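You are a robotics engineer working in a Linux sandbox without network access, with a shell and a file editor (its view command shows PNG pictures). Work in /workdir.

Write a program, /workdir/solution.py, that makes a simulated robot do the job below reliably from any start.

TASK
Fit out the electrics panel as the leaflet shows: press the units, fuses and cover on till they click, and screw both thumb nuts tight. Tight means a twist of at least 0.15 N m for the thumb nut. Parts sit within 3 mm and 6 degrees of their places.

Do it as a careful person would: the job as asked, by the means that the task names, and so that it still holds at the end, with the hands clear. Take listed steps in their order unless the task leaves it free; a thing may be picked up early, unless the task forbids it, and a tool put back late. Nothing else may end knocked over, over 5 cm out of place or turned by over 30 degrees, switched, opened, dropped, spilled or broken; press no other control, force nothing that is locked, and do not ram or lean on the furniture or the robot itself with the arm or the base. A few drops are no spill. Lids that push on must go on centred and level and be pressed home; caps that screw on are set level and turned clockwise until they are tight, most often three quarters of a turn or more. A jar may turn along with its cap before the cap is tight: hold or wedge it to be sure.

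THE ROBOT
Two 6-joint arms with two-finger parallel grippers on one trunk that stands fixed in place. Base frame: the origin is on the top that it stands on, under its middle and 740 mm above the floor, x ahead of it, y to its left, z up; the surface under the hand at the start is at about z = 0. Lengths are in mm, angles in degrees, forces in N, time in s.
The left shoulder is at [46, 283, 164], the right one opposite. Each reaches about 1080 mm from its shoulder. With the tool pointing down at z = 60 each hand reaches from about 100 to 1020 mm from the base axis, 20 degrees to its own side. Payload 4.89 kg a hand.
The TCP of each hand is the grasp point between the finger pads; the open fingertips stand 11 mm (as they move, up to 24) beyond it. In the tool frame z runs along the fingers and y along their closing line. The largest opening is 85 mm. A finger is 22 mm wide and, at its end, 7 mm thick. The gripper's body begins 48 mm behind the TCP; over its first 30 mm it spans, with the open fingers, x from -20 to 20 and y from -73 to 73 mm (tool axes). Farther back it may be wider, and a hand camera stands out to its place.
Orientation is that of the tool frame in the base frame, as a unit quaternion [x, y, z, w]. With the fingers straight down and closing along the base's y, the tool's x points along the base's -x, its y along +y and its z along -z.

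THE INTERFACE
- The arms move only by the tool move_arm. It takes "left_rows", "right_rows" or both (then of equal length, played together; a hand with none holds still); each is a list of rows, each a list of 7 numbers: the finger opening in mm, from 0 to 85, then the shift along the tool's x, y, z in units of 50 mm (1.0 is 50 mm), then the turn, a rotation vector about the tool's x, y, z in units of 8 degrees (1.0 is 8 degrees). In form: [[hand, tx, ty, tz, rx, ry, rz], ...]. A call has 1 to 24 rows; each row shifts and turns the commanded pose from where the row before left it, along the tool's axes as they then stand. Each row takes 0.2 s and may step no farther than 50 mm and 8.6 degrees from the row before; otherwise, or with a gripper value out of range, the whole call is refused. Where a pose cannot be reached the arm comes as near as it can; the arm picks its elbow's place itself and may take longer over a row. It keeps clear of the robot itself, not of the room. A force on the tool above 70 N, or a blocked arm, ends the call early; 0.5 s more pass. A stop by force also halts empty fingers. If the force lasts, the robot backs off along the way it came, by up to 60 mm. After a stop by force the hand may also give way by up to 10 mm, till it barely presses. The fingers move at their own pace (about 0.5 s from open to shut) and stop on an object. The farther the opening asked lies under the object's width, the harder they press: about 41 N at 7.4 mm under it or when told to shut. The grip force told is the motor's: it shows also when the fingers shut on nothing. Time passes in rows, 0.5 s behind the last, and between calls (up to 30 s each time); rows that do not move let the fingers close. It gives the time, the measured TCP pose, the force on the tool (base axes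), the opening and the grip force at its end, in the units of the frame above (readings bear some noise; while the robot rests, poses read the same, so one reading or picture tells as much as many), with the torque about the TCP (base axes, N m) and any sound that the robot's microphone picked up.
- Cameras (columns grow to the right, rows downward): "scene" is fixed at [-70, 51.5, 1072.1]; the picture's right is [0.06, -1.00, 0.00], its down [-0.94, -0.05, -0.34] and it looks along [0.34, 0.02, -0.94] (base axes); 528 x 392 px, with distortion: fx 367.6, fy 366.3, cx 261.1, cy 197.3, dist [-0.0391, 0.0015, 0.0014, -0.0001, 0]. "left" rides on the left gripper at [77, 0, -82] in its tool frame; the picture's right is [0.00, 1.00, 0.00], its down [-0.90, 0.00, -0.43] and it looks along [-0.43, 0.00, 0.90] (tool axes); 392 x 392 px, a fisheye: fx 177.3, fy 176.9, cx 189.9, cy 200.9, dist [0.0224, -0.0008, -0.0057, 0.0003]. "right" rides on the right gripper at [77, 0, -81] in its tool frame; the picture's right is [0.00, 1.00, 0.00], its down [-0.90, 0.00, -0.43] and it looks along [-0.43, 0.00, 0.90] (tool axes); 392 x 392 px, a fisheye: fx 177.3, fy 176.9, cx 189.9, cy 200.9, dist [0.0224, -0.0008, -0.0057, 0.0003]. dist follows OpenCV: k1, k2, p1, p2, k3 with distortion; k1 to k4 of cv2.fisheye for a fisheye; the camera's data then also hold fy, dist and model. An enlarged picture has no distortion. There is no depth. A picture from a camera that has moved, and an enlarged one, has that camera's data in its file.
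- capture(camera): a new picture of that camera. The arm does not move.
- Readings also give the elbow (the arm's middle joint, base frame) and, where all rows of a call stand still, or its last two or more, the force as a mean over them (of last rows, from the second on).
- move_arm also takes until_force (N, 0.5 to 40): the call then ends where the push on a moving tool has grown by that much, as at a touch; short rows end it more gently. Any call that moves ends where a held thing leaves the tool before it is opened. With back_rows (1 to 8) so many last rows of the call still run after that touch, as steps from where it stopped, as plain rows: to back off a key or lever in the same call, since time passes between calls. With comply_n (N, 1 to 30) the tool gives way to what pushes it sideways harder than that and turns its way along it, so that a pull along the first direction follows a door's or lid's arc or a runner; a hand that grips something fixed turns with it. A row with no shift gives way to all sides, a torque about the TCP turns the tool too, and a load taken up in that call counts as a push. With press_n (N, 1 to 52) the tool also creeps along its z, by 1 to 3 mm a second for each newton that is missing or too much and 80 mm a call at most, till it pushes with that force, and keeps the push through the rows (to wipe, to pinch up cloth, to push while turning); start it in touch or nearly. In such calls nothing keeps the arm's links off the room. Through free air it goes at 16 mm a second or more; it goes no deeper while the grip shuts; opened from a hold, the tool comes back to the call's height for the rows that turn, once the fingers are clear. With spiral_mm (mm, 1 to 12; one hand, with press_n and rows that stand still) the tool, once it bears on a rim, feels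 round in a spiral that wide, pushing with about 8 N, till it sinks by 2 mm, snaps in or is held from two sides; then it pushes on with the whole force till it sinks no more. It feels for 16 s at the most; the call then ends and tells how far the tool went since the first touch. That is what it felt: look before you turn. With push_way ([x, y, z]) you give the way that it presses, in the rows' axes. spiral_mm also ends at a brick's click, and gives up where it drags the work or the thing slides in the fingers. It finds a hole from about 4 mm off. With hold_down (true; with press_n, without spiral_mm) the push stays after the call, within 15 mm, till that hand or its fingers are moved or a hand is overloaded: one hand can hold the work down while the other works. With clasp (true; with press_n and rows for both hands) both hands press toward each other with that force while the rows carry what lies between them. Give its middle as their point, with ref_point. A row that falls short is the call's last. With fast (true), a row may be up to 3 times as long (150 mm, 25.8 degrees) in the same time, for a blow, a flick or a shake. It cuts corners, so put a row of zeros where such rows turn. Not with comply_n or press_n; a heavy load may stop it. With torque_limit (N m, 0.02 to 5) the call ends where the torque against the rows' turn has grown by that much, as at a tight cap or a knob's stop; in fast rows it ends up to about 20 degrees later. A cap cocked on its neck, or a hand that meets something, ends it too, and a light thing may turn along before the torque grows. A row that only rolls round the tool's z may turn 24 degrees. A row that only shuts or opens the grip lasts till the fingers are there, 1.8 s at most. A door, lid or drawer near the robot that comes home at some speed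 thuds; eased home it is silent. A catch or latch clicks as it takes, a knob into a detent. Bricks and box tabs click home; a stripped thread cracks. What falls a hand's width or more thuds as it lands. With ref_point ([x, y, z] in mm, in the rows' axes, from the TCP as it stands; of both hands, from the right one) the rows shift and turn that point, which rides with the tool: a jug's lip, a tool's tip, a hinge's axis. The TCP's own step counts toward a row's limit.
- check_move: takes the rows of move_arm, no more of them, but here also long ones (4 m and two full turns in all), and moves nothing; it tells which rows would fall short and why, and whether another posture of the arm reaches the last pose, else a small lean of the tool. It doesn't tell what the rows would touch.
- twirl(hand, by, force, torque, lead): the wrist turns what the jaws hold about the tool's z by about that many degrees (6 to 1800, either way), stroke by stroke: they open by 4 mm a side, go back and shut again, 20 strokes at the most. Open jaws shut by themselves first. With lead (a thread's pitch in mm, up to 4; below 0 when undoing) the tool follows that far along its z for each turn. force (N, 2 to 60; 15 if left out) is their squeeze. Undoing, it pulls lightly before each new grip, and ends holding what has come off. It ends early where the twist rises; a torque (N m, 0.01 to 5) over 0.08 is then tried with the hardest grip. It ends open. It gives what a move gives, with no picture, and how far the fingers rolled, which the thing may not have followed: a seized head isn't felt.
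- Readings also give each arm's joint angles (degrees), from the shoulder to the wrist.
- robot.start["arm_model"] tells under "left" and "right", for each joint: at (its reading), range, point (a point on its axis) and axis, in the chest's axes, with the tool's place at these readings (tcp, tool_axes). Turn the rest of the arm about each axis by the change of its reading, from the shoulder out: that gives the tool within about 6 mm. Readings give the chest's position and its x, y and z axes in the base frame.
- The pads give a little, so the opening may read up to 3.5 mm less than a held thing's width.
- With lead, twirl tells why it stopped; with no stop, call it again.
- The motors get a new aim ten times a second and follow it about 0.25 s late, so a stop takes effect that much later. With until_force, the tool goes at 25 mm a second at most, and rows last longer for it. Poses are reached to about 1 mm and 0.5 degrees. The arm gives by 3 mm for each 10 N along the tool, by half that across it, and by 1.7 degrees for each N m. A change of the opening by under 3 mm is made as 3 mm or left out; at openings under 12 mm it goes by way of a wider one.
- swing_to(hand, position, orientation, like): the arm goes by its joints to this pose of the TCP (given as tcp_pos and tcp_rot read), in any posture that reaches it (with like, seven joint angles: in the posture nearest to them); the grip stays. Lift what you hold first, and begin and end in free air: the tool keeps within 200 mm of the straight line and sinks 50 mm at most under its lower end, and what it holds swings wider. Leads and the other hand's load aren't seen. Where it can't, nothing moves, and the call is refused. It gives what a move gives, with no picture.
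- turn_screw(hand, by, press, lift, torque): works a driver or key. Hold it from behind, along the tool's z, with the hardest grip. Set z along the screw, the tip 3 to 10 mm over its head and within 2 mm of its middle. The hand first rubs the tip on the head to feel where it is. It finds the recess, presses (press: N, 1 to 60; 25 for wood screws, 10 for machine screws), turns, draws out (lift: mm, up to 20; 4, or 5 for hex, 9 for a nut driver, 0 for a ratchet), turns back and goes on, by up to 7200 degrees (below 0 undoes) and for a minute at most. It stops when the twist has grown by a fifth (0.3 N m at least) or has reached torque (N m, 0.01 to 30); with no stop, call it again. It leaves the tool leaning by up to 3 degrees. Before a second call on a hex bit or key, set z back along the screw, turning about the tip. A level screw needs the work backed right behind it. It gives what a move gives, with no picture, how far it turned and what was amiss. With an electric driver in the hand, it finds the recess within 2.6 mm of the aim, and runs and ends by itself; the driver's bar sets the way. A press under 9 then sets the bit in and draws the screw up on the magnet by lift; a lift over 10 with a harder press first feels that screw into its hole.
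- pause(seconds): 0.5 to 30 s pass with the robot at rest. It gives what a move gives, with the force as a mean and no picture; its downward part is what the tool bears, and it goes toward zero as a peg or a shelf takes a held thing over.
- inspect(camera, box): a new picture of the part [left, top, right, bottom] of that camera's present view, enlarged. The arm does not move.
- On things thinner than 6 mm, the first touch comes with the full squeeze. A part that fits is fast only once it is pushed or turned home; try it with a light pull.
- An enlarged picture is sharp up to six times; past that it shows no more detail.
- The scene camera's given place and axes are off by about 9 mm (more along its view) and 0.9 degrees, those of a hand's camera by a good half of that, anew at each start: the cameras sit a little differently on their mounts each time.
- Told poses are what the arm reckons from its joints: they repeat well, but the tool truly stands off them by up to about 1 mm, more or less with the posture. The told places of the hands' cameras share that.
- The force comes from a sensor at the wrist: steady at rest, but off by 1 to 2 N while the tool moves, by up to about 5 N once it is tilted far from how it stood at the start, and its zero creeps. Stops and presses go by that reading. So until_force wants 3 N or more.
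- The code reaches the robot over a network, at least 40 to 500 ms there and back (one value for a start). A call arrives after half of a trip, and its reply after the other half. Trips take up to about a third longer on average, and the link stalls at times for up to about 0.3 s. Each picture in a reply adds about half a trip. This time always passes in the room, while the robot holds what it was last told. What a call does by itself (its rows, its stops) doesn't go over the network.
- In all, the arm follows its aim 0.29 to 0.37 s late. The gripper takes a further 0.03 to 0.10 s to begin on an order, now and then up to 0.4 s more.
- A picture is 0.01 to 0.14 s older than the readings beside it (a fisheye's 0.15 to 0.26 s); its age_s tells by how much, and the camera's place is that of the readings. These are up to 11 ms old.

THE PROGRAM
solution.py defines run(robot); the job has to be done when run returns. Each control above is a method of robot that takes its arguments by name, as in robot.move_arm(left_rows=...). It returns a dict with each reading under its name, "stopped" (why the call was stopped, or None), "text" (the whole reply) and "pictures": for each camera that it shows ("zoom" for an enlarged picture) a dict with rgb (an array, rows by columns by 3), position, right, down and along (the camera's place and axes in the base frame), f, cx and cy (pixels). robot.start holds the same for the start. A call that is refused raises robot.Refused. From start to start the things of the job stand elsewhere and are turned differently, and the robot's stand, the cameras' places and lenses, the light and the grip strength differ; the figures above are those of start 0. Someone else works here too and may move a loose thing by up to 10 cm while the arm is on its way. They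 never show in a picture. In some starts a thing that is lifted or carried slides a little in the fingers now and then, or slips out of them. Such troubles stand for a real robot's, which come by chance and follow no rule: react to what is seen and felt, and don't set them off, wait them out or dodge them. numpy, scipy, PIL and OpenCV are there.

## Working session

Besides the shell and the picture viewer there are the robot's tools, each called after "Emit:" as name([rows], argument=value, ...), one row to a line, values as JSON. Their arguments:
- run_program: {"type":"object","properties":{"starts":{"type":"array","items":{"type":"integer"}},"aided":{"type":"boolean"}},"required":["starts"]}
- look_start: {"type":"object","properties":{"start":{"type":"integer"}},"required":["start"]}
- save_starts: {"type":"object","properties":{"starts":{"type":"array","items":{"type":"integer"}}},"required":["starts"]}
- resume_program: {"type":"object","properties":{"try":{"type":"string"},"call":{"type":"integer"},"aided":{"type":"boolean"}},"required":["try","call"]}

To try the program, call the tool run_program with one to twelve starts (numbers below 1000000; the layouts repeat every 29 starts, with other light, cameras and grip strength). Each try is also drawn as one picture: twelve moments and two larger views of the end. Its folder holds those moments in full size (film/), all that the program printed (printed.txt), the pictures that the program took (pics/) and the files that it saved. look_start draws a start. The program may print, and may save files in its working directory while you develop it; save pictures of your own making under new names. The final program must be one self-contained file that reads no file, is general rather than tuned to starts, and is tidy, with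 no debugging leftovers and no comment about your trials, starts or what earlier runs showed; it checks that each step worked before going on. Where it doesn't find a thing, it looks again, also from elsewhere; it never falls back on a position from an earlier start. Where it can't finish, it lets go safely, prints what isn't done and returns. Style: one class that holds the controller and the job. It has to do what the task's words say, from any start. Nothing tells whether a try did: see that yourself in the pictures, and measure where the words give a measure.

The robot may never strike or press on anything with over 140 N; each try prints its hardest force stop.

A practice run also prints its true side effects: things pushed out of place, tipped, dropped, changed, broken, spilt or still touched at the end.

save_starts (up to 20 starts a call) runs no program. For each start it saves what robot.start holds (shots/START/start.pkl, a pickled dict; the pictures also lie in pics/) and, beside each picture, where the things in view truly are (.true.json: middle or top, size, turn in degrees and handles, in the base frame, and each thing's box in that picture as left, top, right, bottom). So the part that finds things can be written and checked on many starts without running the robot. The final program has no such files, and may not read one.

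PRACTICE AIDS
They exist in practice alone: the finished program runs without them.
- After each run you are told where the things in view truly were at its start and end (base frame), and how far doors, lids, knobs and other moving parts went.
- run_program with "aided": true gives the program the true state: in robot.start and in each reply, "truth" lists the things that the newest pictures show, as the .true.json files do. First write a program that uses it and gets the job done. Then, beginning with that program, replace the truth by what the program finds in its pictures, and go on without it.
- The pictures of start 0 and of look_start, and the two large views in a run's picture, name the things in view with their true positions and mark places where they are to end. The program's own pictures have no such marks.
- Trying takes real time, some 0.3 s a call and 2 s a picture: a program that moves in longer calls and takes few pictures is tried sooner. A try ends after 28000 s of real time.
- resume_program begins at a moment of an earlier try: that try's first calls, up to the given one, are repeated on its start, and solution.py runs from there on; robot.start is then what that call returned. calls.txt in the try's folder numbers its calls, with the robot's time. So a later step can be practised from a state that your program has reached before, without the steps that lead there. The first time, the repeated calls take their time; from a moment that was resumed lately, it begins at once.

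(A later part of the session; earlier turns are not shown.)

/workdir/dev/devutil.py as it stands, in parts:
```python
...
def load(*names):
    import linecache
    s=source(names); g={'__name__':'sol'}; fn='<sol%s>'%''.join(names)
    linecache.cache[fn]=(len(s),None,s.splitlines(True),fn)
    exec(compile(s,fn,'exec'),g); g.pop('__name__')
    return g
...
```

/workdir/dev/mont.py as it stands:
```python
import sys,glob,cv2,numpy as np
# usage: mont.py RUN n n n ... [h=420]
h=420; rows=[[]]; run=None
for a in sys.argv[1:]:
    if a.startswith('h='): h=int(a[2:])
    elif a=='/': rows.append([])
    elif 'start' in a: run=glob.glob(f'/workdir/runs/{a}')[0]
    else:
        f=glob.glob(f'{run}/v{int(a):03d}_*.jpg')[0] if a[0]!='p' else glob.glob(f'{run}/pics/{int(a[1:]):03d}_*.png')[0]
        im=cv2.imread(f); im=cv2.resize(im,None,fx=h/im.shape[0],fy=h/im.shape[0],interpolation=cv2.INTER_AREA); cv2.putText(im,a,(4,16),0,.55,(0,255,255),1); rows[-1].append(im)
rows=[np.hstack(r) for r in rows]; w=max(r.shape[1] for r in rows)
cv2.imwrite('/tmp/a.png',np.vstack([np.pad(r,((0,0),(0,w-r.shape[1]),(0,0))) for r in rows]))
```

View /tmp/a.png

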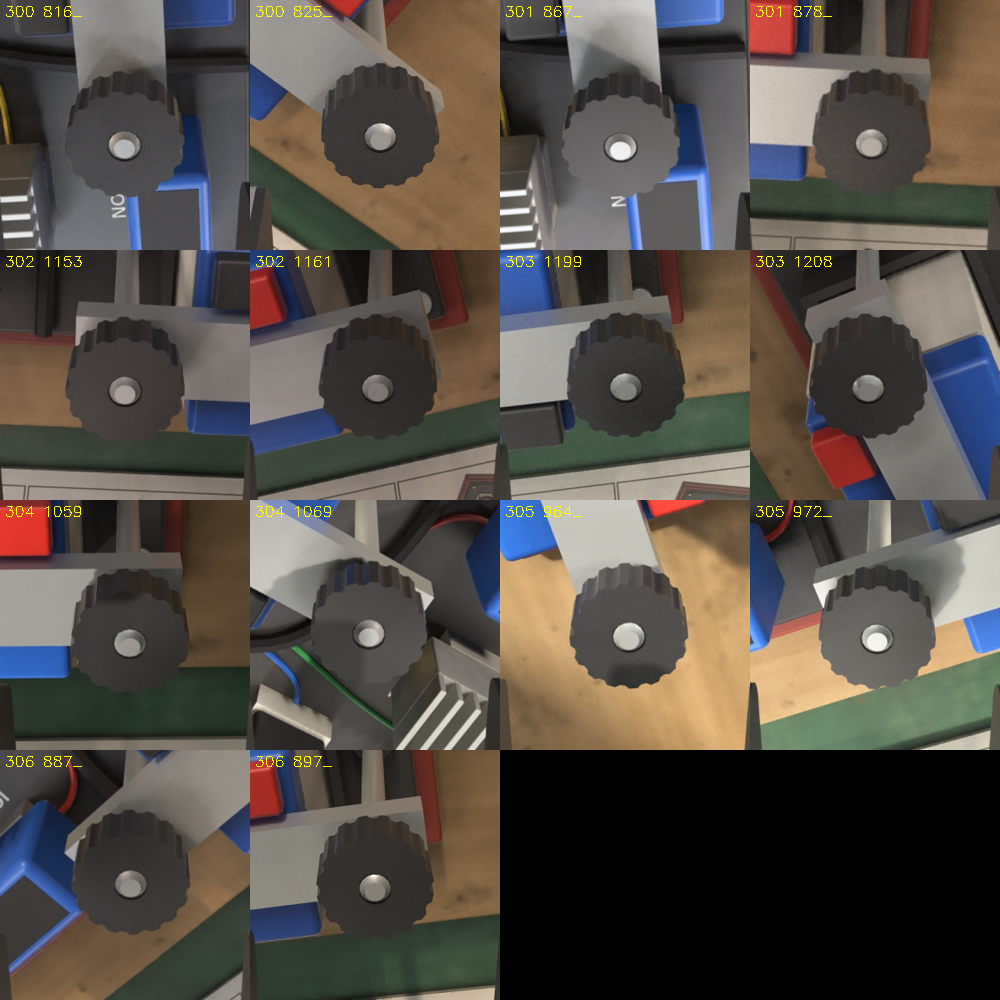

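```bash
cd /workdir/dev/src; cat d_things.py | cut -c1-200; ls /workdir /workdir/start0/pics; ls /workdir/*.md /workdir/dev/*.md 2>/dev/null
```

```text
# ----------------------------------------------------------------------------
# The things of the job. The panel's frame lies on the table under its middle,
# x toward the leaflet. A part's frame has z up and x across as it is fitted.
# ----------------------------------------------------------------------------

BOARD_TOP, PANEL_TOP, SOCKET_TOP, BLOCK_TOP, TRAY_TOP, STUD_TOP = 12.0, 32.0, 44.0, 46.0, 54.0, 140.0
SOCKETS = {"ignition unit": ((58, -85), (14.2, 30.2)), "regulator": ((4, -85), (16.2, 20.2)),
           "flasher": ((-52, -105), (11.2, 16.2)), "relay": ((-52, -40), (20.2, 20.2))}
SLOTS = {"red": (-48, 108), "blue": (-48, 84), "yellow": (-48, 60), "green": (-48, 36)}
BLOCK, TRAY = (-48, 72), (50, 55)
HOLDERS = {"ignition unit": (75, -225), "regulator": (75, -320), "flasher": (-20, -320), "relay": (-20, -225)}
BAR_REST, HOLDER_TOP = (-15, 262), 22.0
STUDS = [(50, 126), (50, -16)]
PLUG_LENGTH, BLADE_LENGTH = 9.0, 7.0
HOMES = {**{name: (*at, HOLDER_TOP - PLUG_LENGTH) for name, at in HOLDERS.items()},
         "clamp bar": (*BAR_REST, HOLDER_TOP)}  # where the board offers a part a rest
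RUN_DOWN = 1560.0  # takes a nut from the thread's start to just over the bar; one that bears alone would tip the bar up
TIGHT = 0.25  # N m

PANEL = shape(
    [box("light", np.add(hole, 10.2), (PANEL_TOP, SOCKET_TOP), at) for at, hole in SOCKETS.values()]
    + [box("light", (28, 98.2), (37.5, BLOCK_TOP), BLOCK), box("light", (38, 108), (PANEL_TOP, 37.5), BLOCK),
       box("dark", (54.2, 121.2), (PANEL_TOP, TRAY_TOP), TRAY)]
    + [drum("light", 6.2, (PANEL_TOP + 12, STUD_TOP), at, sides=16) for at in STUDS],
    [mark(hole, SOCKET_TOP, at, colour="dark") for at, hole in SOCKETS.values()]
    + [mark((47.8, 114.8), TRAY_TOP, TRAY, colour="dark")]
    + [mark((14.8, 2.2), BLOCK_TOP, at, colour="dark") for at in SLOTS.values()]
    + [mark((11.5, 17.5), PANEL_TOP, (-76, at[1]), colour=colour) for colour, at in SLOTS.items()]
    + [mark((9.6, 9.6), 33.7, (x, y), 12, colour="light") for x in (80, -80) for y in (130, -130)], patch=4)
BOARD = ([box("red", (190, 290), (BOARD_TOP, PANEL_TOP - 1)), box("dark", (182, 282), (BOARD_TOP, PANEL_TOP)),
          box("wood", (310, 740), (0, BOARD_TOP), (-20, 0)),
          box("wood", (32, 160), (BOARD_TOP, 20), (-140, 262))]
         + [box(colour, (13, 19), (BOARD_TOP, PANEL_TOP + 0.1), (-76, at[1])) for colour, at in SLOTS.items()]
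         + [box("wood", (40, 8), (BOARD_TOP, HOLDER_TOP), np.add(BAR_REST, (0, y))) for y in (40, -40)]
         + [box("wood", np.add(SOCKETS[name][1], 14), (BOARD_TOP, HOLDER_TOP), at) for name, at in HOLDERS.items()])
TRAY_WALLS = [box("dark", size, (PANEL_TOP, TRAY_TOP), np.add(TRAY, np.multiply(at, side))) for side in (1, -1)
              for size, at in (((3.2, 121.2), (25.5, 0)), ((54.2, 3.2), (0, 59)))]
STRUCTURE = [s for s in PANEL.solids if s.colour == "light"] + TRAY_WALLS + BOARD
PLATE = shape([box("dark", (178, 278), (PANEL_TOP - 1, PANEL_TOP))], patch=14)
LEAFLET = [solid("light", [(0, 384, 420), (263, 2, 420)], (191, 0))]
LEAFLET_FOOT = shape(placed([box("light", (14, 420), (-3, 0), (7, 0))], pose(Z * 2, turn(Y * -54))), patch=12)
BASKET = shape([solid("orange", [(0, 280, 210), (85, 300, 230)], chamfer=11), box("blue", (190, 150), (0, 120))],
               patch=16)


def plug(name):
    size = np.subtract(SOCKETS[name][1], 0.2)
    return solid("dark", [(0, *(size - 2)), (2, *size), (PLUG_LENGTH + 0.5, *size)])


def fuse(colour):
    return shape([box(colour, (19, 4.7), (BLADE_LENGTH, 17.5)), box(colour, (18.8, 6), (17, 19.3))]
                 + [box("light", (5.4, 0.6), (0, BLADE_LENGTH + 0.5), (x, 0)) for x in (4.6, -4.6)],
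                 [mark((1.6, 1.6), 19.3, (x, 0), colour="light") for x in (5.5, -5.5)], 1.2, 2.2, True)


SHAPES = {
    "ignition unit": shape(
        [box("blue", (24.2, 62.1), (9, 51), rounding=3.2), plug("ignition unit"), box("dark", (17, 55), (48, 50))],
        [mark((17, 55), 51, colour="dark")], 2.5, 5, True),
    "regulator": shape(
        [box("light", (26, 46), (9, 33)), plug("regulator")]
        + [box("light", (26, 2.2), (32.5, 43), (0, 6.25 * (i - 3.5))) for i in range(8)], (), 2.5, 5.3, True),
    "flasher": shape(
        [solid("orange", [(14, 30, 30), (40, 30, 30), (43, 25.8, 25.8)], sides=20), drum("dark", 29.9, (9, 14)),
         plug("flasher")], (), 2.3, 5, True),
    "relay": shape([box("dark", (28, 28), (9, 37), rounding=2), plug("relay")], (), 2, 3.5, True),
    **{colour + " fuse": fuse(colour) for colour in SLOTS},
    "cover": shape(
        [box("dark", (35, 105), (0, 25.7))], [mark((28.6, 98.6), 0, facing=-1, colour="dark")], 3.5, 6, True),
    "battery": shape(
        [box("light", (46, 113), (0, 72.9)), box("blue", (46, 113), (72, 85), rounding=1),
         box("red", (10, 13), (84, 91), (-16.5, 47)), box("dark", (10, 13), (84, 91), (-16.5, -47))], (), 4, 9, True),
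    "clamp bar": shape(
        [box("light", (18.2, 164), (0, 8))],
        [mark((6.5, 6.5), z, (0, y), 12, way, "dark") for y in (71, -71) for z, way in ((8, 1), (0, -1))], 4, 5, True),
    "thumb nut": shape(
        [drum("dark", 23, (4, 14), sides=16), drum("dark", 13.5, (0, 4.5), sides=16)],
        [mark((6.6, 6.6), z, sides=12, facing=way, colour="dark") for z, way in ((14, 1), (0, -1))], 1.7, 3.5, True),
}
NUT_BOSS = shape(SHAPES["thumb nut"].solids[1:], step=1.2)


def new_part(name, spot, mouth, height, turns, *holds):
    """A part with the spot of the panel that its underside goes to, the heights at which it enters and sits,
    in how many turned positions it fits, and the pairs of faces that it can be held by."""
    model, middle = SHAPES[name], Z * SHAPES[name].size[2] / 2
    shares = np.linspace(-1, 1, int(model.size.max() / np.sort(model.size)[1] + 0.8) + 2)[1:-1]
    balls = shares[:, None] * np.eye(3)[model.size.argmax()] * model.size.max() * 0.65
    radius = np.linalg.norm(model.hull[:, None] - balls, axis=2).min(1).max()
    return Record(
        name=name, shape=model, radius=np.linalg.norm(model.hull, axis=1).max(), holds=holds,
        balls=np.c_[balls, np.full(len(balls), radius)], home=pose(HOMES[name] + middle) if name in HOMES else None,
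        seat=pose((*spot, height) + middle), depth=mouth - height,
        turns=[pose(rotation=turn(Z * angle)) for angle in range(0, 360, 360 // turns)],
        clicks=name not in ("battery", "clamp bar", "thumb nut"),
        pose=None, examined=False, last_at=None, misses=[],  # what is known of where it lies
        hand=None, hold=None, in_hand=None,  # how it is held
        entered=False, fitted=False, tight=False, worked_from=None, picks=0, passes=0, snags=0)  # how far it has come


def new_parts():
    """The parts in the leaflet's order."""
    def hold(bearing, width, breadth, low, high):
        return Record(axis=turn(Z * bearing) @ X, width=width, breadth=breadth, low=low, high=high, deepest=np.inf)

    def plug_in(name, turns, *holds):
        return new_part(name, SOCKETS[name][0], SOCKET_TOP, SOCKET_TOP - PLUG_LENGTH, turns, *holds)

    return [plug_in("ignition unit", 2, hold(0, 24, 56, 12, 49), hold(90, 62, 18, 12, 49)),
            plug_in("regulator", 2, hold(0, 26, 46, 9, 43), hold(90, 46, 26, 9, 43)),
            plug_in("flasher", 2, hold(0, 30, 0, 9, 40)),
            plug_in("relay", 4, hold(0, 28, 24, 11, 35), hold(90, 28, 24, 11, 35)),
            *[new_part(colour + " fuse", spot, BLOCK_TOP, BLOCK_TOP - BLADE_LENGTH, 2,
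                       hold(90, 6, 19, 7, 19.3), hold(0, 19, 4.7, 7, 19.3)) for colour, spot in SLOTS.items()],
            new_part("cover", BLOCK, BLOCK_TOP, 37.5, 2, hold(0, 35, 105, 0, 25.5)),
            new_part("battery", TRAY, TRAY_TOP, PANEL_TOP, 1, hold(0, 46, 113, 0, 85)),
            new_part("clamp bar", TRAY, STUD_TOP, PANEL_TOP + 85, 2, hold(0, 18, 164, 0, 8)),
            *[new_part("thumb nut", spot, STUD_TOP, PANEL_TOP + 93, 12, hold(0, 23, 0, 4, 14)) for spot in STUDS]]


def misses_at(part, point):
    """How often the part was looked for in vain at the point."""
    return sum(np.linalg.norm(point - miss) < min(part.radius + 5, 35) for miss in part.misses)


def distinct(part, poses):
    """Leaves out the poses that are much like an earlier one."""
    kept, turns = [], np.array(part.turns)
    for T in poses:
        if all(np.linalg.norm(turn_of(inverse(other) @ T @ turns), axis=1).min() > 14 for other in kept):
            kept.append(T)
    return kept


PANEL_SPOTS = [(0, -80, 40), (-10, 72, 40)]
STATIONS = [("left", (450, 100)), ("left", (450, 330)), ("left", (320, 260)), ("right", (450, -170)),
            ("right", (450, -400)), ("right", (320, -330)), ("right", (200, -100)), ("right", (210, 170))]
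/workdir:
data
data2
data3
dev
lab
pics
res.sh
resm.sh
runs
shots
solution.py
start0

/workdir/start0/pics:
000_left.json
000_left.png
000_right.json
000_right.png
000_scene.json
000_scene.png
```

```bash
cd /workdir/dev/src; grep -n "battery" *.py | cut -c1-190; cd /workdir/runs; ls -d *_start13 *_start303 *_start274 *_start245 *_start216 2>/dev/null
```

```text
d_things.py:73:    "battery": shape(
d_things.py:98:        clicks=name not in ("battery", "clamp bar", "thumb nut"),
d_things.py:119:            new_part("battery", TRAY, TRAY_TOP, PANEL_TOP, 1, hold(0, 46, 113, 0, 85)),
o_hold.py:227:        if part.name == "battery" and abs(part.pose[2, 0]) > 0.8 and (plan := self.plan_raising(part)):
o_hold.py:339:            touch, heavy = self.aim[hand], part.name == "battery"
o_hold.py:348:    def plan_raising(self, battery):
o_hold.py:349:        """A hand, its grasp on a terminal of the battery that lies on its side, and motions that stand it up."""
o_hold.py:350:        centre, out = battery.pose[:3, 3], battery.pose[:3, 2]
o_hold.py:351:        solids, axis = self.obstacles(but=battery), unit(np.cross(out, Z))
o_hold.py:352:        others = self.floors_under(battery, self.obstacles(but=battery, near=(centre, 400)))[1]
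o_hold.py:353:        pivot = apply(battery.pose, battery.shape.size / 2 * [-np.sign(battery.pose[2, 0]), 0, -1])
o_hold.py:355:        choices = itertools.product(battery.shape.solids[2:], (1, -1), (0, 15, 30), (-25, 0, 25, 50))
o_hold.py:357:            point = apply(battery.pose, terminal.corners.mean((0, 1)))
o_hold.py:362:            standing = pose(pivot + slide * out + Z, turn(axis * 90)) @ pose(-pivot) @ battery.pose
o_hold.py:364:            stages = np.array([standing, *(tilts[4::4] @ battery.pose)])
o_hold.py:365:            room = min(separation(battery.shape.solids, stages, others).min(),
o_hold.py:369:                worth = reach + room / 10 - lag / 30 - abs(slide) / 50 + self.random.normal(0, 0.1 * battery.snags)
o_hold.py:374:    def raise_up(self, battery, plan):
o_hold.py:375:        """On its side the battery is too wide for the fingers, so it is stood up by a terminal."""
o_hold.py:376:        hand, T, out = plan.hand, plan.tool, battery.pose[:3, 2]
o_hold.py:377:        self.say("raise", hand, T[:3, 3], T[:3, 2] * 10, T[:3, 0] * 10, difference(plan.motions[-1] @ battery.pose, battery.pose))
o_hold.py:384:        self.lose(battery, battery.pose[:3, 3])
p_fit.py:14:        self.go(hand, moved(T, Z * (over + (110 if part.name == "battery" else 30))))
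025_start13
028_start13
043_start13
044_start13
064_start303
```

View /workdir/runs/064_start303/film.png

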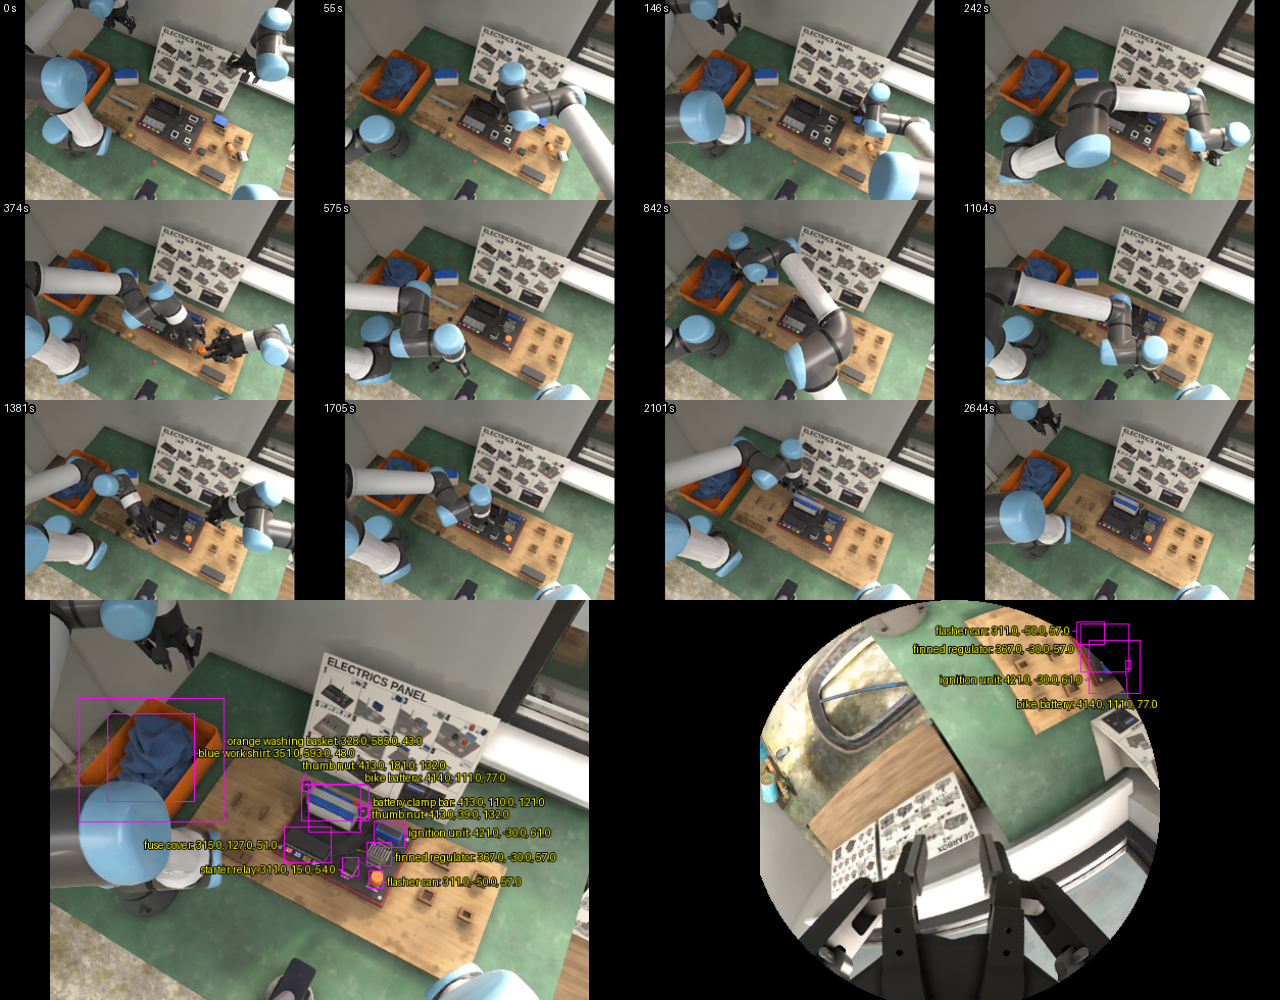

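```bash
cd /workdir/dev/src; cat n_look.py | sed -n 150,327p
```

```text
                          moved(T, shift))
                for shift in shifts]
        return max(fits, key=lambda fit: fit[1] - 0.004 * np.sum((difference(fit[0], T)[:3] / max(slack[:3])) ** 2))

    def settled(self, model, poses, ground):
        """The poses raised or lowered till the shape rests on the ground."""
        points = model.hull[::len(model.hull) // 60 + 1] @ poses[:, :3, :3].transpose(0, 2, 1) + poses[:, None, :3, 3]
        result = poses.copy()
        result[:, 2, 3] -= (points[..., 2] - heights(points, ground)).min(1)
        return result

    def guesses(self, point, spread, count):
        """Ways in which a part may lie near the point: mostly on one of its faces, else leaning."""
        faces = turn([0 * X, 0 * X, 180 * X, 90 * X, -90 * X, 90 * Y, -90 * Y])
        leans = self.random.normal(0, 25, (count, 3)) * (self.random.random((count, 1)) < 0.6)
        poses = np.tile(pose(point), (count, 1, 1))
        poses[:, :3, :3] = (turn(Z * self.random.uniform(0, 360, (count, 1))) @ turn(leans)
                            @ faces[self.random.integers(len(faces), size=count)])
        poses[:, :2, 3] += self.random.normal(0, spread / 2, (count, 2))
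        return poses

    def search(self, part, views, point, spread, fine):
        """The pose near the point that best explains the views, and how well it does (0 to 1)."""
        model, radius = part.shape, part.radius
        solids = self.obstacles(but=part, near=(point, 250))
        ground = [s for s in solids if gaps(point, [s]) < radius + spread + 10
                  and s.corners[..., 2].max() < point[2] + radius]
        screens = [s for s in solids if COLOURS.index(s.colour) not in GROUND]
        sights = self.sights(views, point, 1.25 * radius + spread + 5, radius / 14, screens)
        if not sights:
            return None, 0.0
        scale, allowance = len(sights) * np.prod(model.size) ** (2 / 3), 0.0 if views[0].fresh is None else 0.18
        homes = [self.panel[views[0].hand] @ T for T in [part.home, part.seat if part.entered else None]
                 if T is not None]
        homes = [T for T in homes if np.linalg.norm(T[:3, 3] - point) < radius]

        def sunk(T):
            at_home = any(np.linalg.norm((T - home)[:3, 3]) < 6 for home in homes)
            return 0.0 if at_home else np.mean(gaps(apply(T, model.skin.points), screens) < -3 * fine)

        def merit(poses):
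            hovering = np.abs(poses[:, 2, 3] - self.settled(model, poses, ground)[:, 2, 3])
            for T in homes:
                hovering = np.minimum(hovering, np.linalg.norm(poses[:, :3, 3] - T[:3, 3], axis=1))
            return (coverage(model.skin, poses, sights)[0] / scale + 1.5 * likeness(model.sketch, poses, sights)
                    - 0.2 * np.log1p((hovering / (4 + radius / 8)) ** 2))

        poses = np.array([*self.settled(model, self.guesses(point, spread, 700), ground), *homes * 3])
        step = radius / 10 + spread / 5
        poses, _ = climb(merit, poses, (step, step, step, 14, 14, 14), (70, 50, 40, 30, 24, 20, 16, 16), self.random)
        if not fine:
            colour = np.divide(*coverage(model.skin, poses[:1], sights))[0]
            quality = 0.6 * colour + likeness(model.sketch, poses[:1], sights)[0]
            return poses[0], quality - 1.5 * sunk(poses[0]) + allowance
        views = [Record(**{**vars(view), "screens": view.screens + self.screens(part, point)}) for view in views]
        reaches = np.array([3, 2.2, 1.6, 1.2, 1, 0.8]) * np.clip(radius / 25, 0.6, 1.4)
        fits = [fit_edges(model, T, views, reaches) for T in distinct(part, poses)[:5] + homes]
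        poses, borne = map(np.array, zip(*fits))
        best = np.argmax(borne + 0.3 * merit(poses))
        colour = np.divide(*coverage(model.skin, poses, sights))[best]
        quality = min(borne[best] + 0.5 * colour, 2.4 * borne[best], 0.8 + 2 * colour)
        return poses[best], quality - 2 * sunk(poses[best]) + allowance

    def in_work_area(self, points):
        """Which points lie on the mat and within the robot's reach, not behind the basket or the leaflet."""
        x, y, _ = apply(inverse(self.panel["right"]), points).T
        return (points[:, 0] > 20) & (y > -540) & (y < 560) & (x < np.where(np.abs(y) < 140, 185, 330))

    def resting_places(self, part, view, pixels, solids):
        """Where the part's middle is if it shows at these pixels and rests on something."""
        clearance = np.sort(part.shape.size)[:2].mean() / 2
        points = np.array([rays_to_height(view, pixels, height + clearance) for height in range(130, -1, -2)])
        low = [s for s in solids if s.corners[..., 2].max() < 130]
        grounded = heights(points, low) >= points[..., 2] - clearance - 0.1
        return points[grounded.argmax(0), np.arange(len(pixels))]

    def blobs(self, part, views):
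        """Places where the views show a sharply bounded patch of the part's size and colour, the clearest first.
        White counts a little for every part, since glare may make it look so."""
        skin, solids, size = part.shape.skin, self.obstacles(but=part), np.sort(part.shape.size)
        areas = np.bincount(skin.colours, np.linalg.norm(skin.facing, axis=1))
        weights = {COLOURS[i]: 0.3 if COLOURS[i] == "dark" and area < areas.max() else 1.0
                   for i, area in enumerate(areas) if area > 0.2 * areas.sum()}
        found = []
        for view, (colour, weight) in itertools.product(views, {"light": 0.3, **weights}.items()):
            eye = view.camera[:3, 3]
            masks = [s for s in solids[len(ROOM):] if alike(s.colour, colour) and view.fresh is None]
            masks += view.screens + STAND + self.fixtures["basket"] + self.fixtures["leaflet"]
            shown = evidence(view, self.cast[view.hand])[COLOURS.index(colour)].clip(0) * ~silhouette(view, masks)
            sigma = np.sqrt(size[1] * size[2]) / 3 * view.f / eye[2]
            response = cv2.GaussianBlur(shown, (0, 0), sigma) - cv2.GaussianBlur(shown, (0, 0), 2 * sigma)
            peaks = np.argwhere((response > 0.04) & (response == cv2.dilate(response, np.ones((9, 9)))))
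            response *= weight * (sigma * cv2.GaussianBlur(sharpness(view, 0.07), (0, 0), sigma)).clip(0.3, 1)
            points = self.resting_places(part, view, peaks[:, ::-1], solids)
            fine = self.in_work_area(points) & ~shaded(points, eye, *view.arms)
            fine &= ~hidden(points, eye, self.fixtures["basket"] + self.fixtures["leaflet"], 3.0)
            found += zip(response[tuple(peaks[fine].T)], points[fine])
        places = []
        for _, point in sorted(found, key=lambda blob: -blob[0]):
            if all(np.linalg.norm(point - other) > 0.7 * part.radius + 4 for other in places):
                places.append(point)
        return places

    def spot(self, part, views):
        """Finds roughly how the part lies, if the views show it."""
        best = 0.3
        for rank, point in enumerate(self.blobs(part, views)[:24]):
            if rank > 5 and best > 0.5:
                break
            T, quality = self.search(part, views, point, 3 + part.radius / 4, fine=False)
            if quality > 0.18 and views[0].fresh is not None:
                closer, borne = self.search(part, views, T[:3, 3], 6, fine=True)
                T, quality = closer if borne > 0.45 else T, (quality + 2 * max(borne, 0)) / 3
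            if T is not None:
                quality -= 0.2 * misses_at(part, T[:3, 3]) + 0.05 * np.log1p(rank)
            if quality > best:
                best, part.pose, part.examined = quality, T, False
        self.note_spot(part, best)

    def spot_parts(self, views):
        """Looks for the missing parts, the large ones first so that nothing small is seen in them."""
        for part in sorted(self.parts, key=lambda part: -np.sort(part.shape.size)[1:].prod()):
            if part.pose is None:
                self.spot(part, views)

    def place_fixtures(self, views, panel):
        """Enters the panel with its board, and the leaflet and the basket that stand by it."""
        solids = placed(STRUCTURE, panel)
        leaflet, _ = self.find_fixture(LEAFLET_FOOT, views, apply(panel, (166, 10, 0)), (16, 70, 4), solids)
        basket, _ = self.find_fixture(BASKET, views, apply(panel, (0, 530, 0)), (120, 60, 6), solids)
        self.fixtures.update(room=placed(ROOM, panel) + STAND, unseen=[], panel=solids,
                             leaflet=placed(LEAFLET, leaflet), basket=placed(BASKET.solids, basket))

    def explore(self):
        """Finds the panel and what stands round it, calibrates both cameras on it, and finds the parts."""
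        views = self.survey()
        self.cast = {hand: colour_cast([view for view in views if view.hand == hand]) for hand in HANDS}
        panel, quality = self.find_fixture(PLATE, views, np.array([340.0, -20, 0]), (110, 220, 20), STAND)
        self.say("plate", panel[:2, 3], round(quality, 2))
        if quality < 0.8:
            raise RuntimeError("the panel was not found")
        self.place_fixtures(views, panel)
        self.first_views = list(views)
        for hand in ("right", "left"):
            pairs = self.panel_views(hand, panel)
            self.calibrate(hand, panel, pairs)
            self.first_views += sum(pairs, [])
        for view in self.first_views:
            view.camera = view.tool @ self.mount[view.hand]
        self.place_fixtures(views, between(self.panel["left"], self.panel["right"], 0.5))
        self.keep(views)
        self.spot_parts(views)
        for view in self.first_views:
            view.tones.clear()

    def find_again(self, part):
        """Looks for a part round where it was last, and if that fails all over the table. One that has been carried
        may lie on the dark panel, where it is best seen as a change."""
        point, part.last_at, seat = part.last_at, None, self.panel["right"] @ part.seat
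        if part.entered and misses_at(part, seat[:3, 3]) < 2:
            part.pose = seat
        elif point is not None:
            hand = self.hands_for(point)[0]
            if part.picks and self.on_panel(point, 70):
                of_panel = [view for view in self.first_views[2 * len(STATIONS):] if view.hand == hand]
                self.spot(part, self.compare(part, of_panel))
            if part.pose is None:
                self.spot_parts([self.look(hand, point, 150) for _ in self.tour(hand, point, 150, part)])
        if part.pose is None and part.snags % 3 != 2:
            self.spot(part, self.compare(part, self.first_views))
        if part.pose is None:
            views = self.survey()
            for other in self.parts:
                if not other.fitted:
                    other.pose = None
            self.spot_parts(views)
        if part.pose is None:
            raise RuntimeError("it is nowhere to be seen")
```

```bash
cd /workdir/runs/064_start303; python - <<'EOF'
import json,glob,numpy as np
fs=sorted(glob.glob('pics/*.json'),key=lambda f:int(f.split('/')[-1].split('_')[0]))
d=json.load(open(fs[-1])); print(d.keys())
for f in fs:
    d=json.load(open(f)); n=int(f.split('/')[-1].split('_')[0])
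    if 'zoom' not in f: continue
    p=np.array(d['position']); a=np.array(d['along'])
    t=np.array([463,365,58])-p; dist=np.linalg.norm(t); ang=np.degrees(np.arccos(t@a/dist))
    if ang<12: print(n,p.round(),round(dist),round(ang),round(d['f']))
EOF
```

```text
dict_keys(['position', 'right', 'down', 'along', 'f', 'cx', 'cy', 'age_s'])
540 [399. 426. 238.] 201 7 303
541 [399. 426. 238.] 200 7 1396
553 [303. 285. 431.] 413 11 348
554 [303. 285. 431.] 413 11 358
938 [350. 311. 301.] 274 3 467
940 [568. 304. 302.] 272 1 471
949 [502. 300. 229.] 187 2 336
957 [502. 301. 240.] 197 3 301
1094 [341. 355. 234.] 214 10 1427
```

```bash
cd /workdir; python dev/mont.py 064_start303 p938 p940 / p949 p957 h=450; sed -n 1,150p dev/src/n_look.py
```

```text
    def vantages(self, hand, point, radius, count, part):
        """Tool poses from which the hand's camera sees a ball round the point from different sides."""
        options, choices = [], itertools.product(range(0, 360, 30), (0, -50, 50, -95, 95), (28, 12), (0, 80))
        for yaw, bearing, slant, farther in choices:
            way = turn(Z * (yaw + bearing)) @ turn(Y * -slant) @ Z
            T = self.camera_at(hand, point + (225 + radius / 2 + farther) * way, yaw)
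            q = solve_arm(hand, T)
            if q is not None:
                aside = angle_between(-way, (T @ self.mount[hand])[:3, 2]) + radius / 3
                options.append((T, q, way, slant / 4 - farther / 10 - 2 * max(aside - 45, 0)))
        if not options:
            return []
        poses, joints, ways, merits = (np.array(column) for column in zip(*options))
        merits += self.random.normal(0, 8 * misses_at(part, point), len(merits))
        merits[self.room(hand, joints, hand_balls(85), self.obstacles(), self.joints(OTHER[hand])) < 24] = -np.inf
        ring = point + np.c_[outline(6) * min(radius * 0.6, 25), np.full(6, 5)]
        tall = [s for s in self.obstacles(but=part) if s.corners[..., 2].max() > 60]
        chosen, last, spread = [], self.joints(hand), np.full(len(poses), 42.0)
        while len(chosen) < count:
            worth = merits + spread - np.abs((joints - last) * JOINT_SWING).max(1) / (30 if chosen else 60)
            best = worth.argmax()
            if worth[best] < -60:
                break
            eye = (poses[best] @ self.mount[hand])[:3, 3]
            merits[best] = -np.inf
            if np.mean(hidden(ring, eye, tall) | shaded(ring, eye, *self.arms_in_view(hand, joints[best]))) < 0.3:
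                chosen.append(poses[best])
                last, spread = joints[best], np.minimum(spread, angle_between(ways, ways[best]))
        return chosen

    def tour(self, hand, point, radius, part):
        """Takes the hand to up to three vantages of a ball round the point, and yields at each."""
        self.make_room(hand, point)
        for T in self.vantages(hand, point, radius, 3, part):
            try:
                self.go(hand, T, 85, exact=1.9)
            except RuntimeError:
                self.trouble()
                continue
            yield

    def survey(self):
        """Pictures of the whole table from above. Each further survey takes them from somewhat other places."""
        views, shift = [], self.random.uniform(-30, 30, 3) * bool(self.cast)
        for hand, place in STATIONS:
            under = np.array([*place, 0.0])
            self.make_room(hand, under)
            self.go(hand, self.camera_at(hand, under + 400 * Z + shift, 0), 85, exact=1.9)
            views += [self.look(hand, under + [30, aside, 0], 175) for aside in (-135, 135)]
        return views

    def panel_views(self, hand, panel):
        """Pairs of pictures of the panel, with the hand turned differently for each."""
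        self.make_room(hand, panel[:3, 3])
        pairs = []
        for yaw, ahead, aside in ((-75, -25, 120), (-15, -70, -50), (25, -70, 40), (95, -5, -120)):
            place = apply(panel, (ahead, -aside * SIDE[hand], 300))
            self.go(hand, self.camera_at(hand, place, -yaw * SIDE[hand]), 85, exact=1.9)
            pairs.append([self.look(hand, apply(panel, spot), 95) for spot in PANEL_SPOTS])
        return pairs

    def compare(self, part, earlier):
        """Takes some of the first views again, to see what has come since and is not another part."""
        views, others = [], [other for other in self.parts if other is not part and other.pose is not None]
        for before in earlier:
            hand = before.hand
            self.make_room(hand, before.tool[:3, 3])
            if np.abs(difference(before.tool, self.tool(hand))).max() > 2:
                self.go(hand, before.tool, 85, exact=1.0)
            views.append(changes(self.look(hand, *before.ball), before, self.cast[hand], others))
        return views

    def first_views_of(self, part, hand, count):
        """Of the hand's first views, so many that show the part's place best, in the order in which they were taken."""
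        point = part.pose[:3, 3]
        tall = self.obstacles(but=part, near=(point, 200))
        views = [view for view in self.first_views if view.hand == hand and in_picture(view, project(view, point), 25)
                 and not hidden(point[None] + 5 * Z, view.camera[:3, 3], tall + view.screens)[0]]
        ranks = np.argsort([np.linalg.norm(view.ball[0] - point) + view.ball[1] for view in views])
        return [views[i] for i in sorted(ranks[:count])]

    def on_panel(self, point, margin):
        return gaps(point * [1, 1, 0] + Z * (PANEL_TOP - 5), placed(BOARD[:1], self.panel["right"])) < margin

    def sights(self, views, point, radius, blur, solids=(), size=96):
        """The sights of the point in those views that show it."""
        views = [view for view in views if in_picture(view, project(view, point), -radius * view.f / 900)]
        sights = [sight(view, self.cast[view.hand], point, radius, blur, solids, size) for view in views]
        return [s for s in sights if s.shown > 0.15]

    def find_fixture(self, model, views, middle, spread, solids):
        """Where a big thing that stands level is, within the spread (x, y, yaw) of the middle."""
        point = middle + model.hull.mean(0)
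        sights = self.sights(views, point, max(spread) + max(model.size) / 2 + 30, 5, solids, 144)
        poses = np.array([pose(middle + [x, y, 0], turn(Z * yaw))
                          for x, y, yaw in self.random.uniform(-1, 1, (500, 3)) * spread])
        scale = coverage(model.skin, poses, sights)[1].mean() * np.mean([s.shown for s in sights] or 0) + 1000

        def merit(some):
            astray = (np.abs(np.c_[some[:, :2, 3] - middle[:2], turn_of(some)[:, 2]]) - spread).clip(0).sum(1)
            return coverage(model.skin, some,
                            sights)[0] / scale + 2 * likeness(model.sketch, some, sights) - astray / 10

        poses, merits = climb(merit, poses, (16, 16, 0, 0, 0, 3), (24, 16, 10, 8, 6, 4, 4, 3, 3), self.random)
        return poses[0], merits[0]

    def calibrate(self, hand, panel, pairs):
        """Finds from the pairs of views how the hand's camera truly sits, and the panel as this arm reckons it."""
        seen = []
        for views in pairs:
            sights = [s for view, spot in zip(views, PANEL_SPOTS)
                      for s in self.sights([view], apply(panel, spot), 105, 1.5, size=144)]
            poses = jittered(panel[None].repeat(300, 0), (8, 8, 8, 0.2, 0.2, 1.5), self.random)
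            poses, _ = climb(lambda some: coverage(PANEL.skin, some, sights)[0], poses, (2.5, 2.5, 4, 0.3, 0.3, 0.8),
                             (12, 8, 6, 4, 4, 3, 3, 3), self.random)
            T, borne = fit_edges(PANEL, poses[0], views, (2.5, 2, 1.5, 1, 1, 0.8), play=0.05, slack=(30,) * 6)
            if borne > 0.4:
                seen.append((views[0].tool, inverse(views[0].camera) @ T))
        if len(seen) < 3:
            raise RuntimeError(f"the {hand} camera did not make out the panel")

        def unpack(x):
            return nudged(self.told_mount[hand], x[:6]), pose((x[6], x[7], 0), turn(Z * x[8]))

        def misses(x):
            mount, T = unpack(x)
            of_panel = [difference(tool @ mount @ there, T) / ([0.6] * 3 + [0.12] * 3) for tool, there in seen]
            of_pads = [(apply(mount @ there, tips) - tips).ravel() / 0.15 for there in pads]
            return np.concatenate([*of_panel, x[:6] / ([8] * 3 + [0.7] * 3), *of_pads])

        pads, tips = [], np.array([[0, 30, 10], [0, -30, 10]])
        x = least_squares(misses, np.r_[np.zeros(6), panel[:2, 3], turn_of(panel)[2]]).x
        self.mount[hand] = unpack(x)[0]
        for opening in (66, 50):
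            self.grip(hand, opening)
            self.rest(hand)
            view = self.look(hand, self.tool(hand)[:3, 3], 48)
            view.screens = []
            T, borne = self.refit(pad_shape(self.opening(hand)), view.tool, view, 1.2, (2, 2, 2, 0.3, 0.3, 0.3))
            self.say("pads", hand, round(borne, 2), difference(inverse(view.tool) @ T, np.eye(4)))
            if borne > 0.5:
                pads.append(inverse(view.camera) @ T)
        self.mount[hand], self.panel[hand] = unpack(least_squares(misses, x).x)

    def refit(self, model, T, view, reach, slack):
        """Fits a shape that is nearly at T to one view. The slack is along the axes of the tool that took it."""
        shifts = np.vstack([np.zeros(2), outline(6) * 1.4 * reach]) @ view.camera[:3, :2].T
        fits = [fit_edges(model, T, [view], reach * np.array([1.4, 1, 0.8, 0.6, 0.5]), 0.05, slack, view.tool[:3, :3],
                          moved(T, shift))
```

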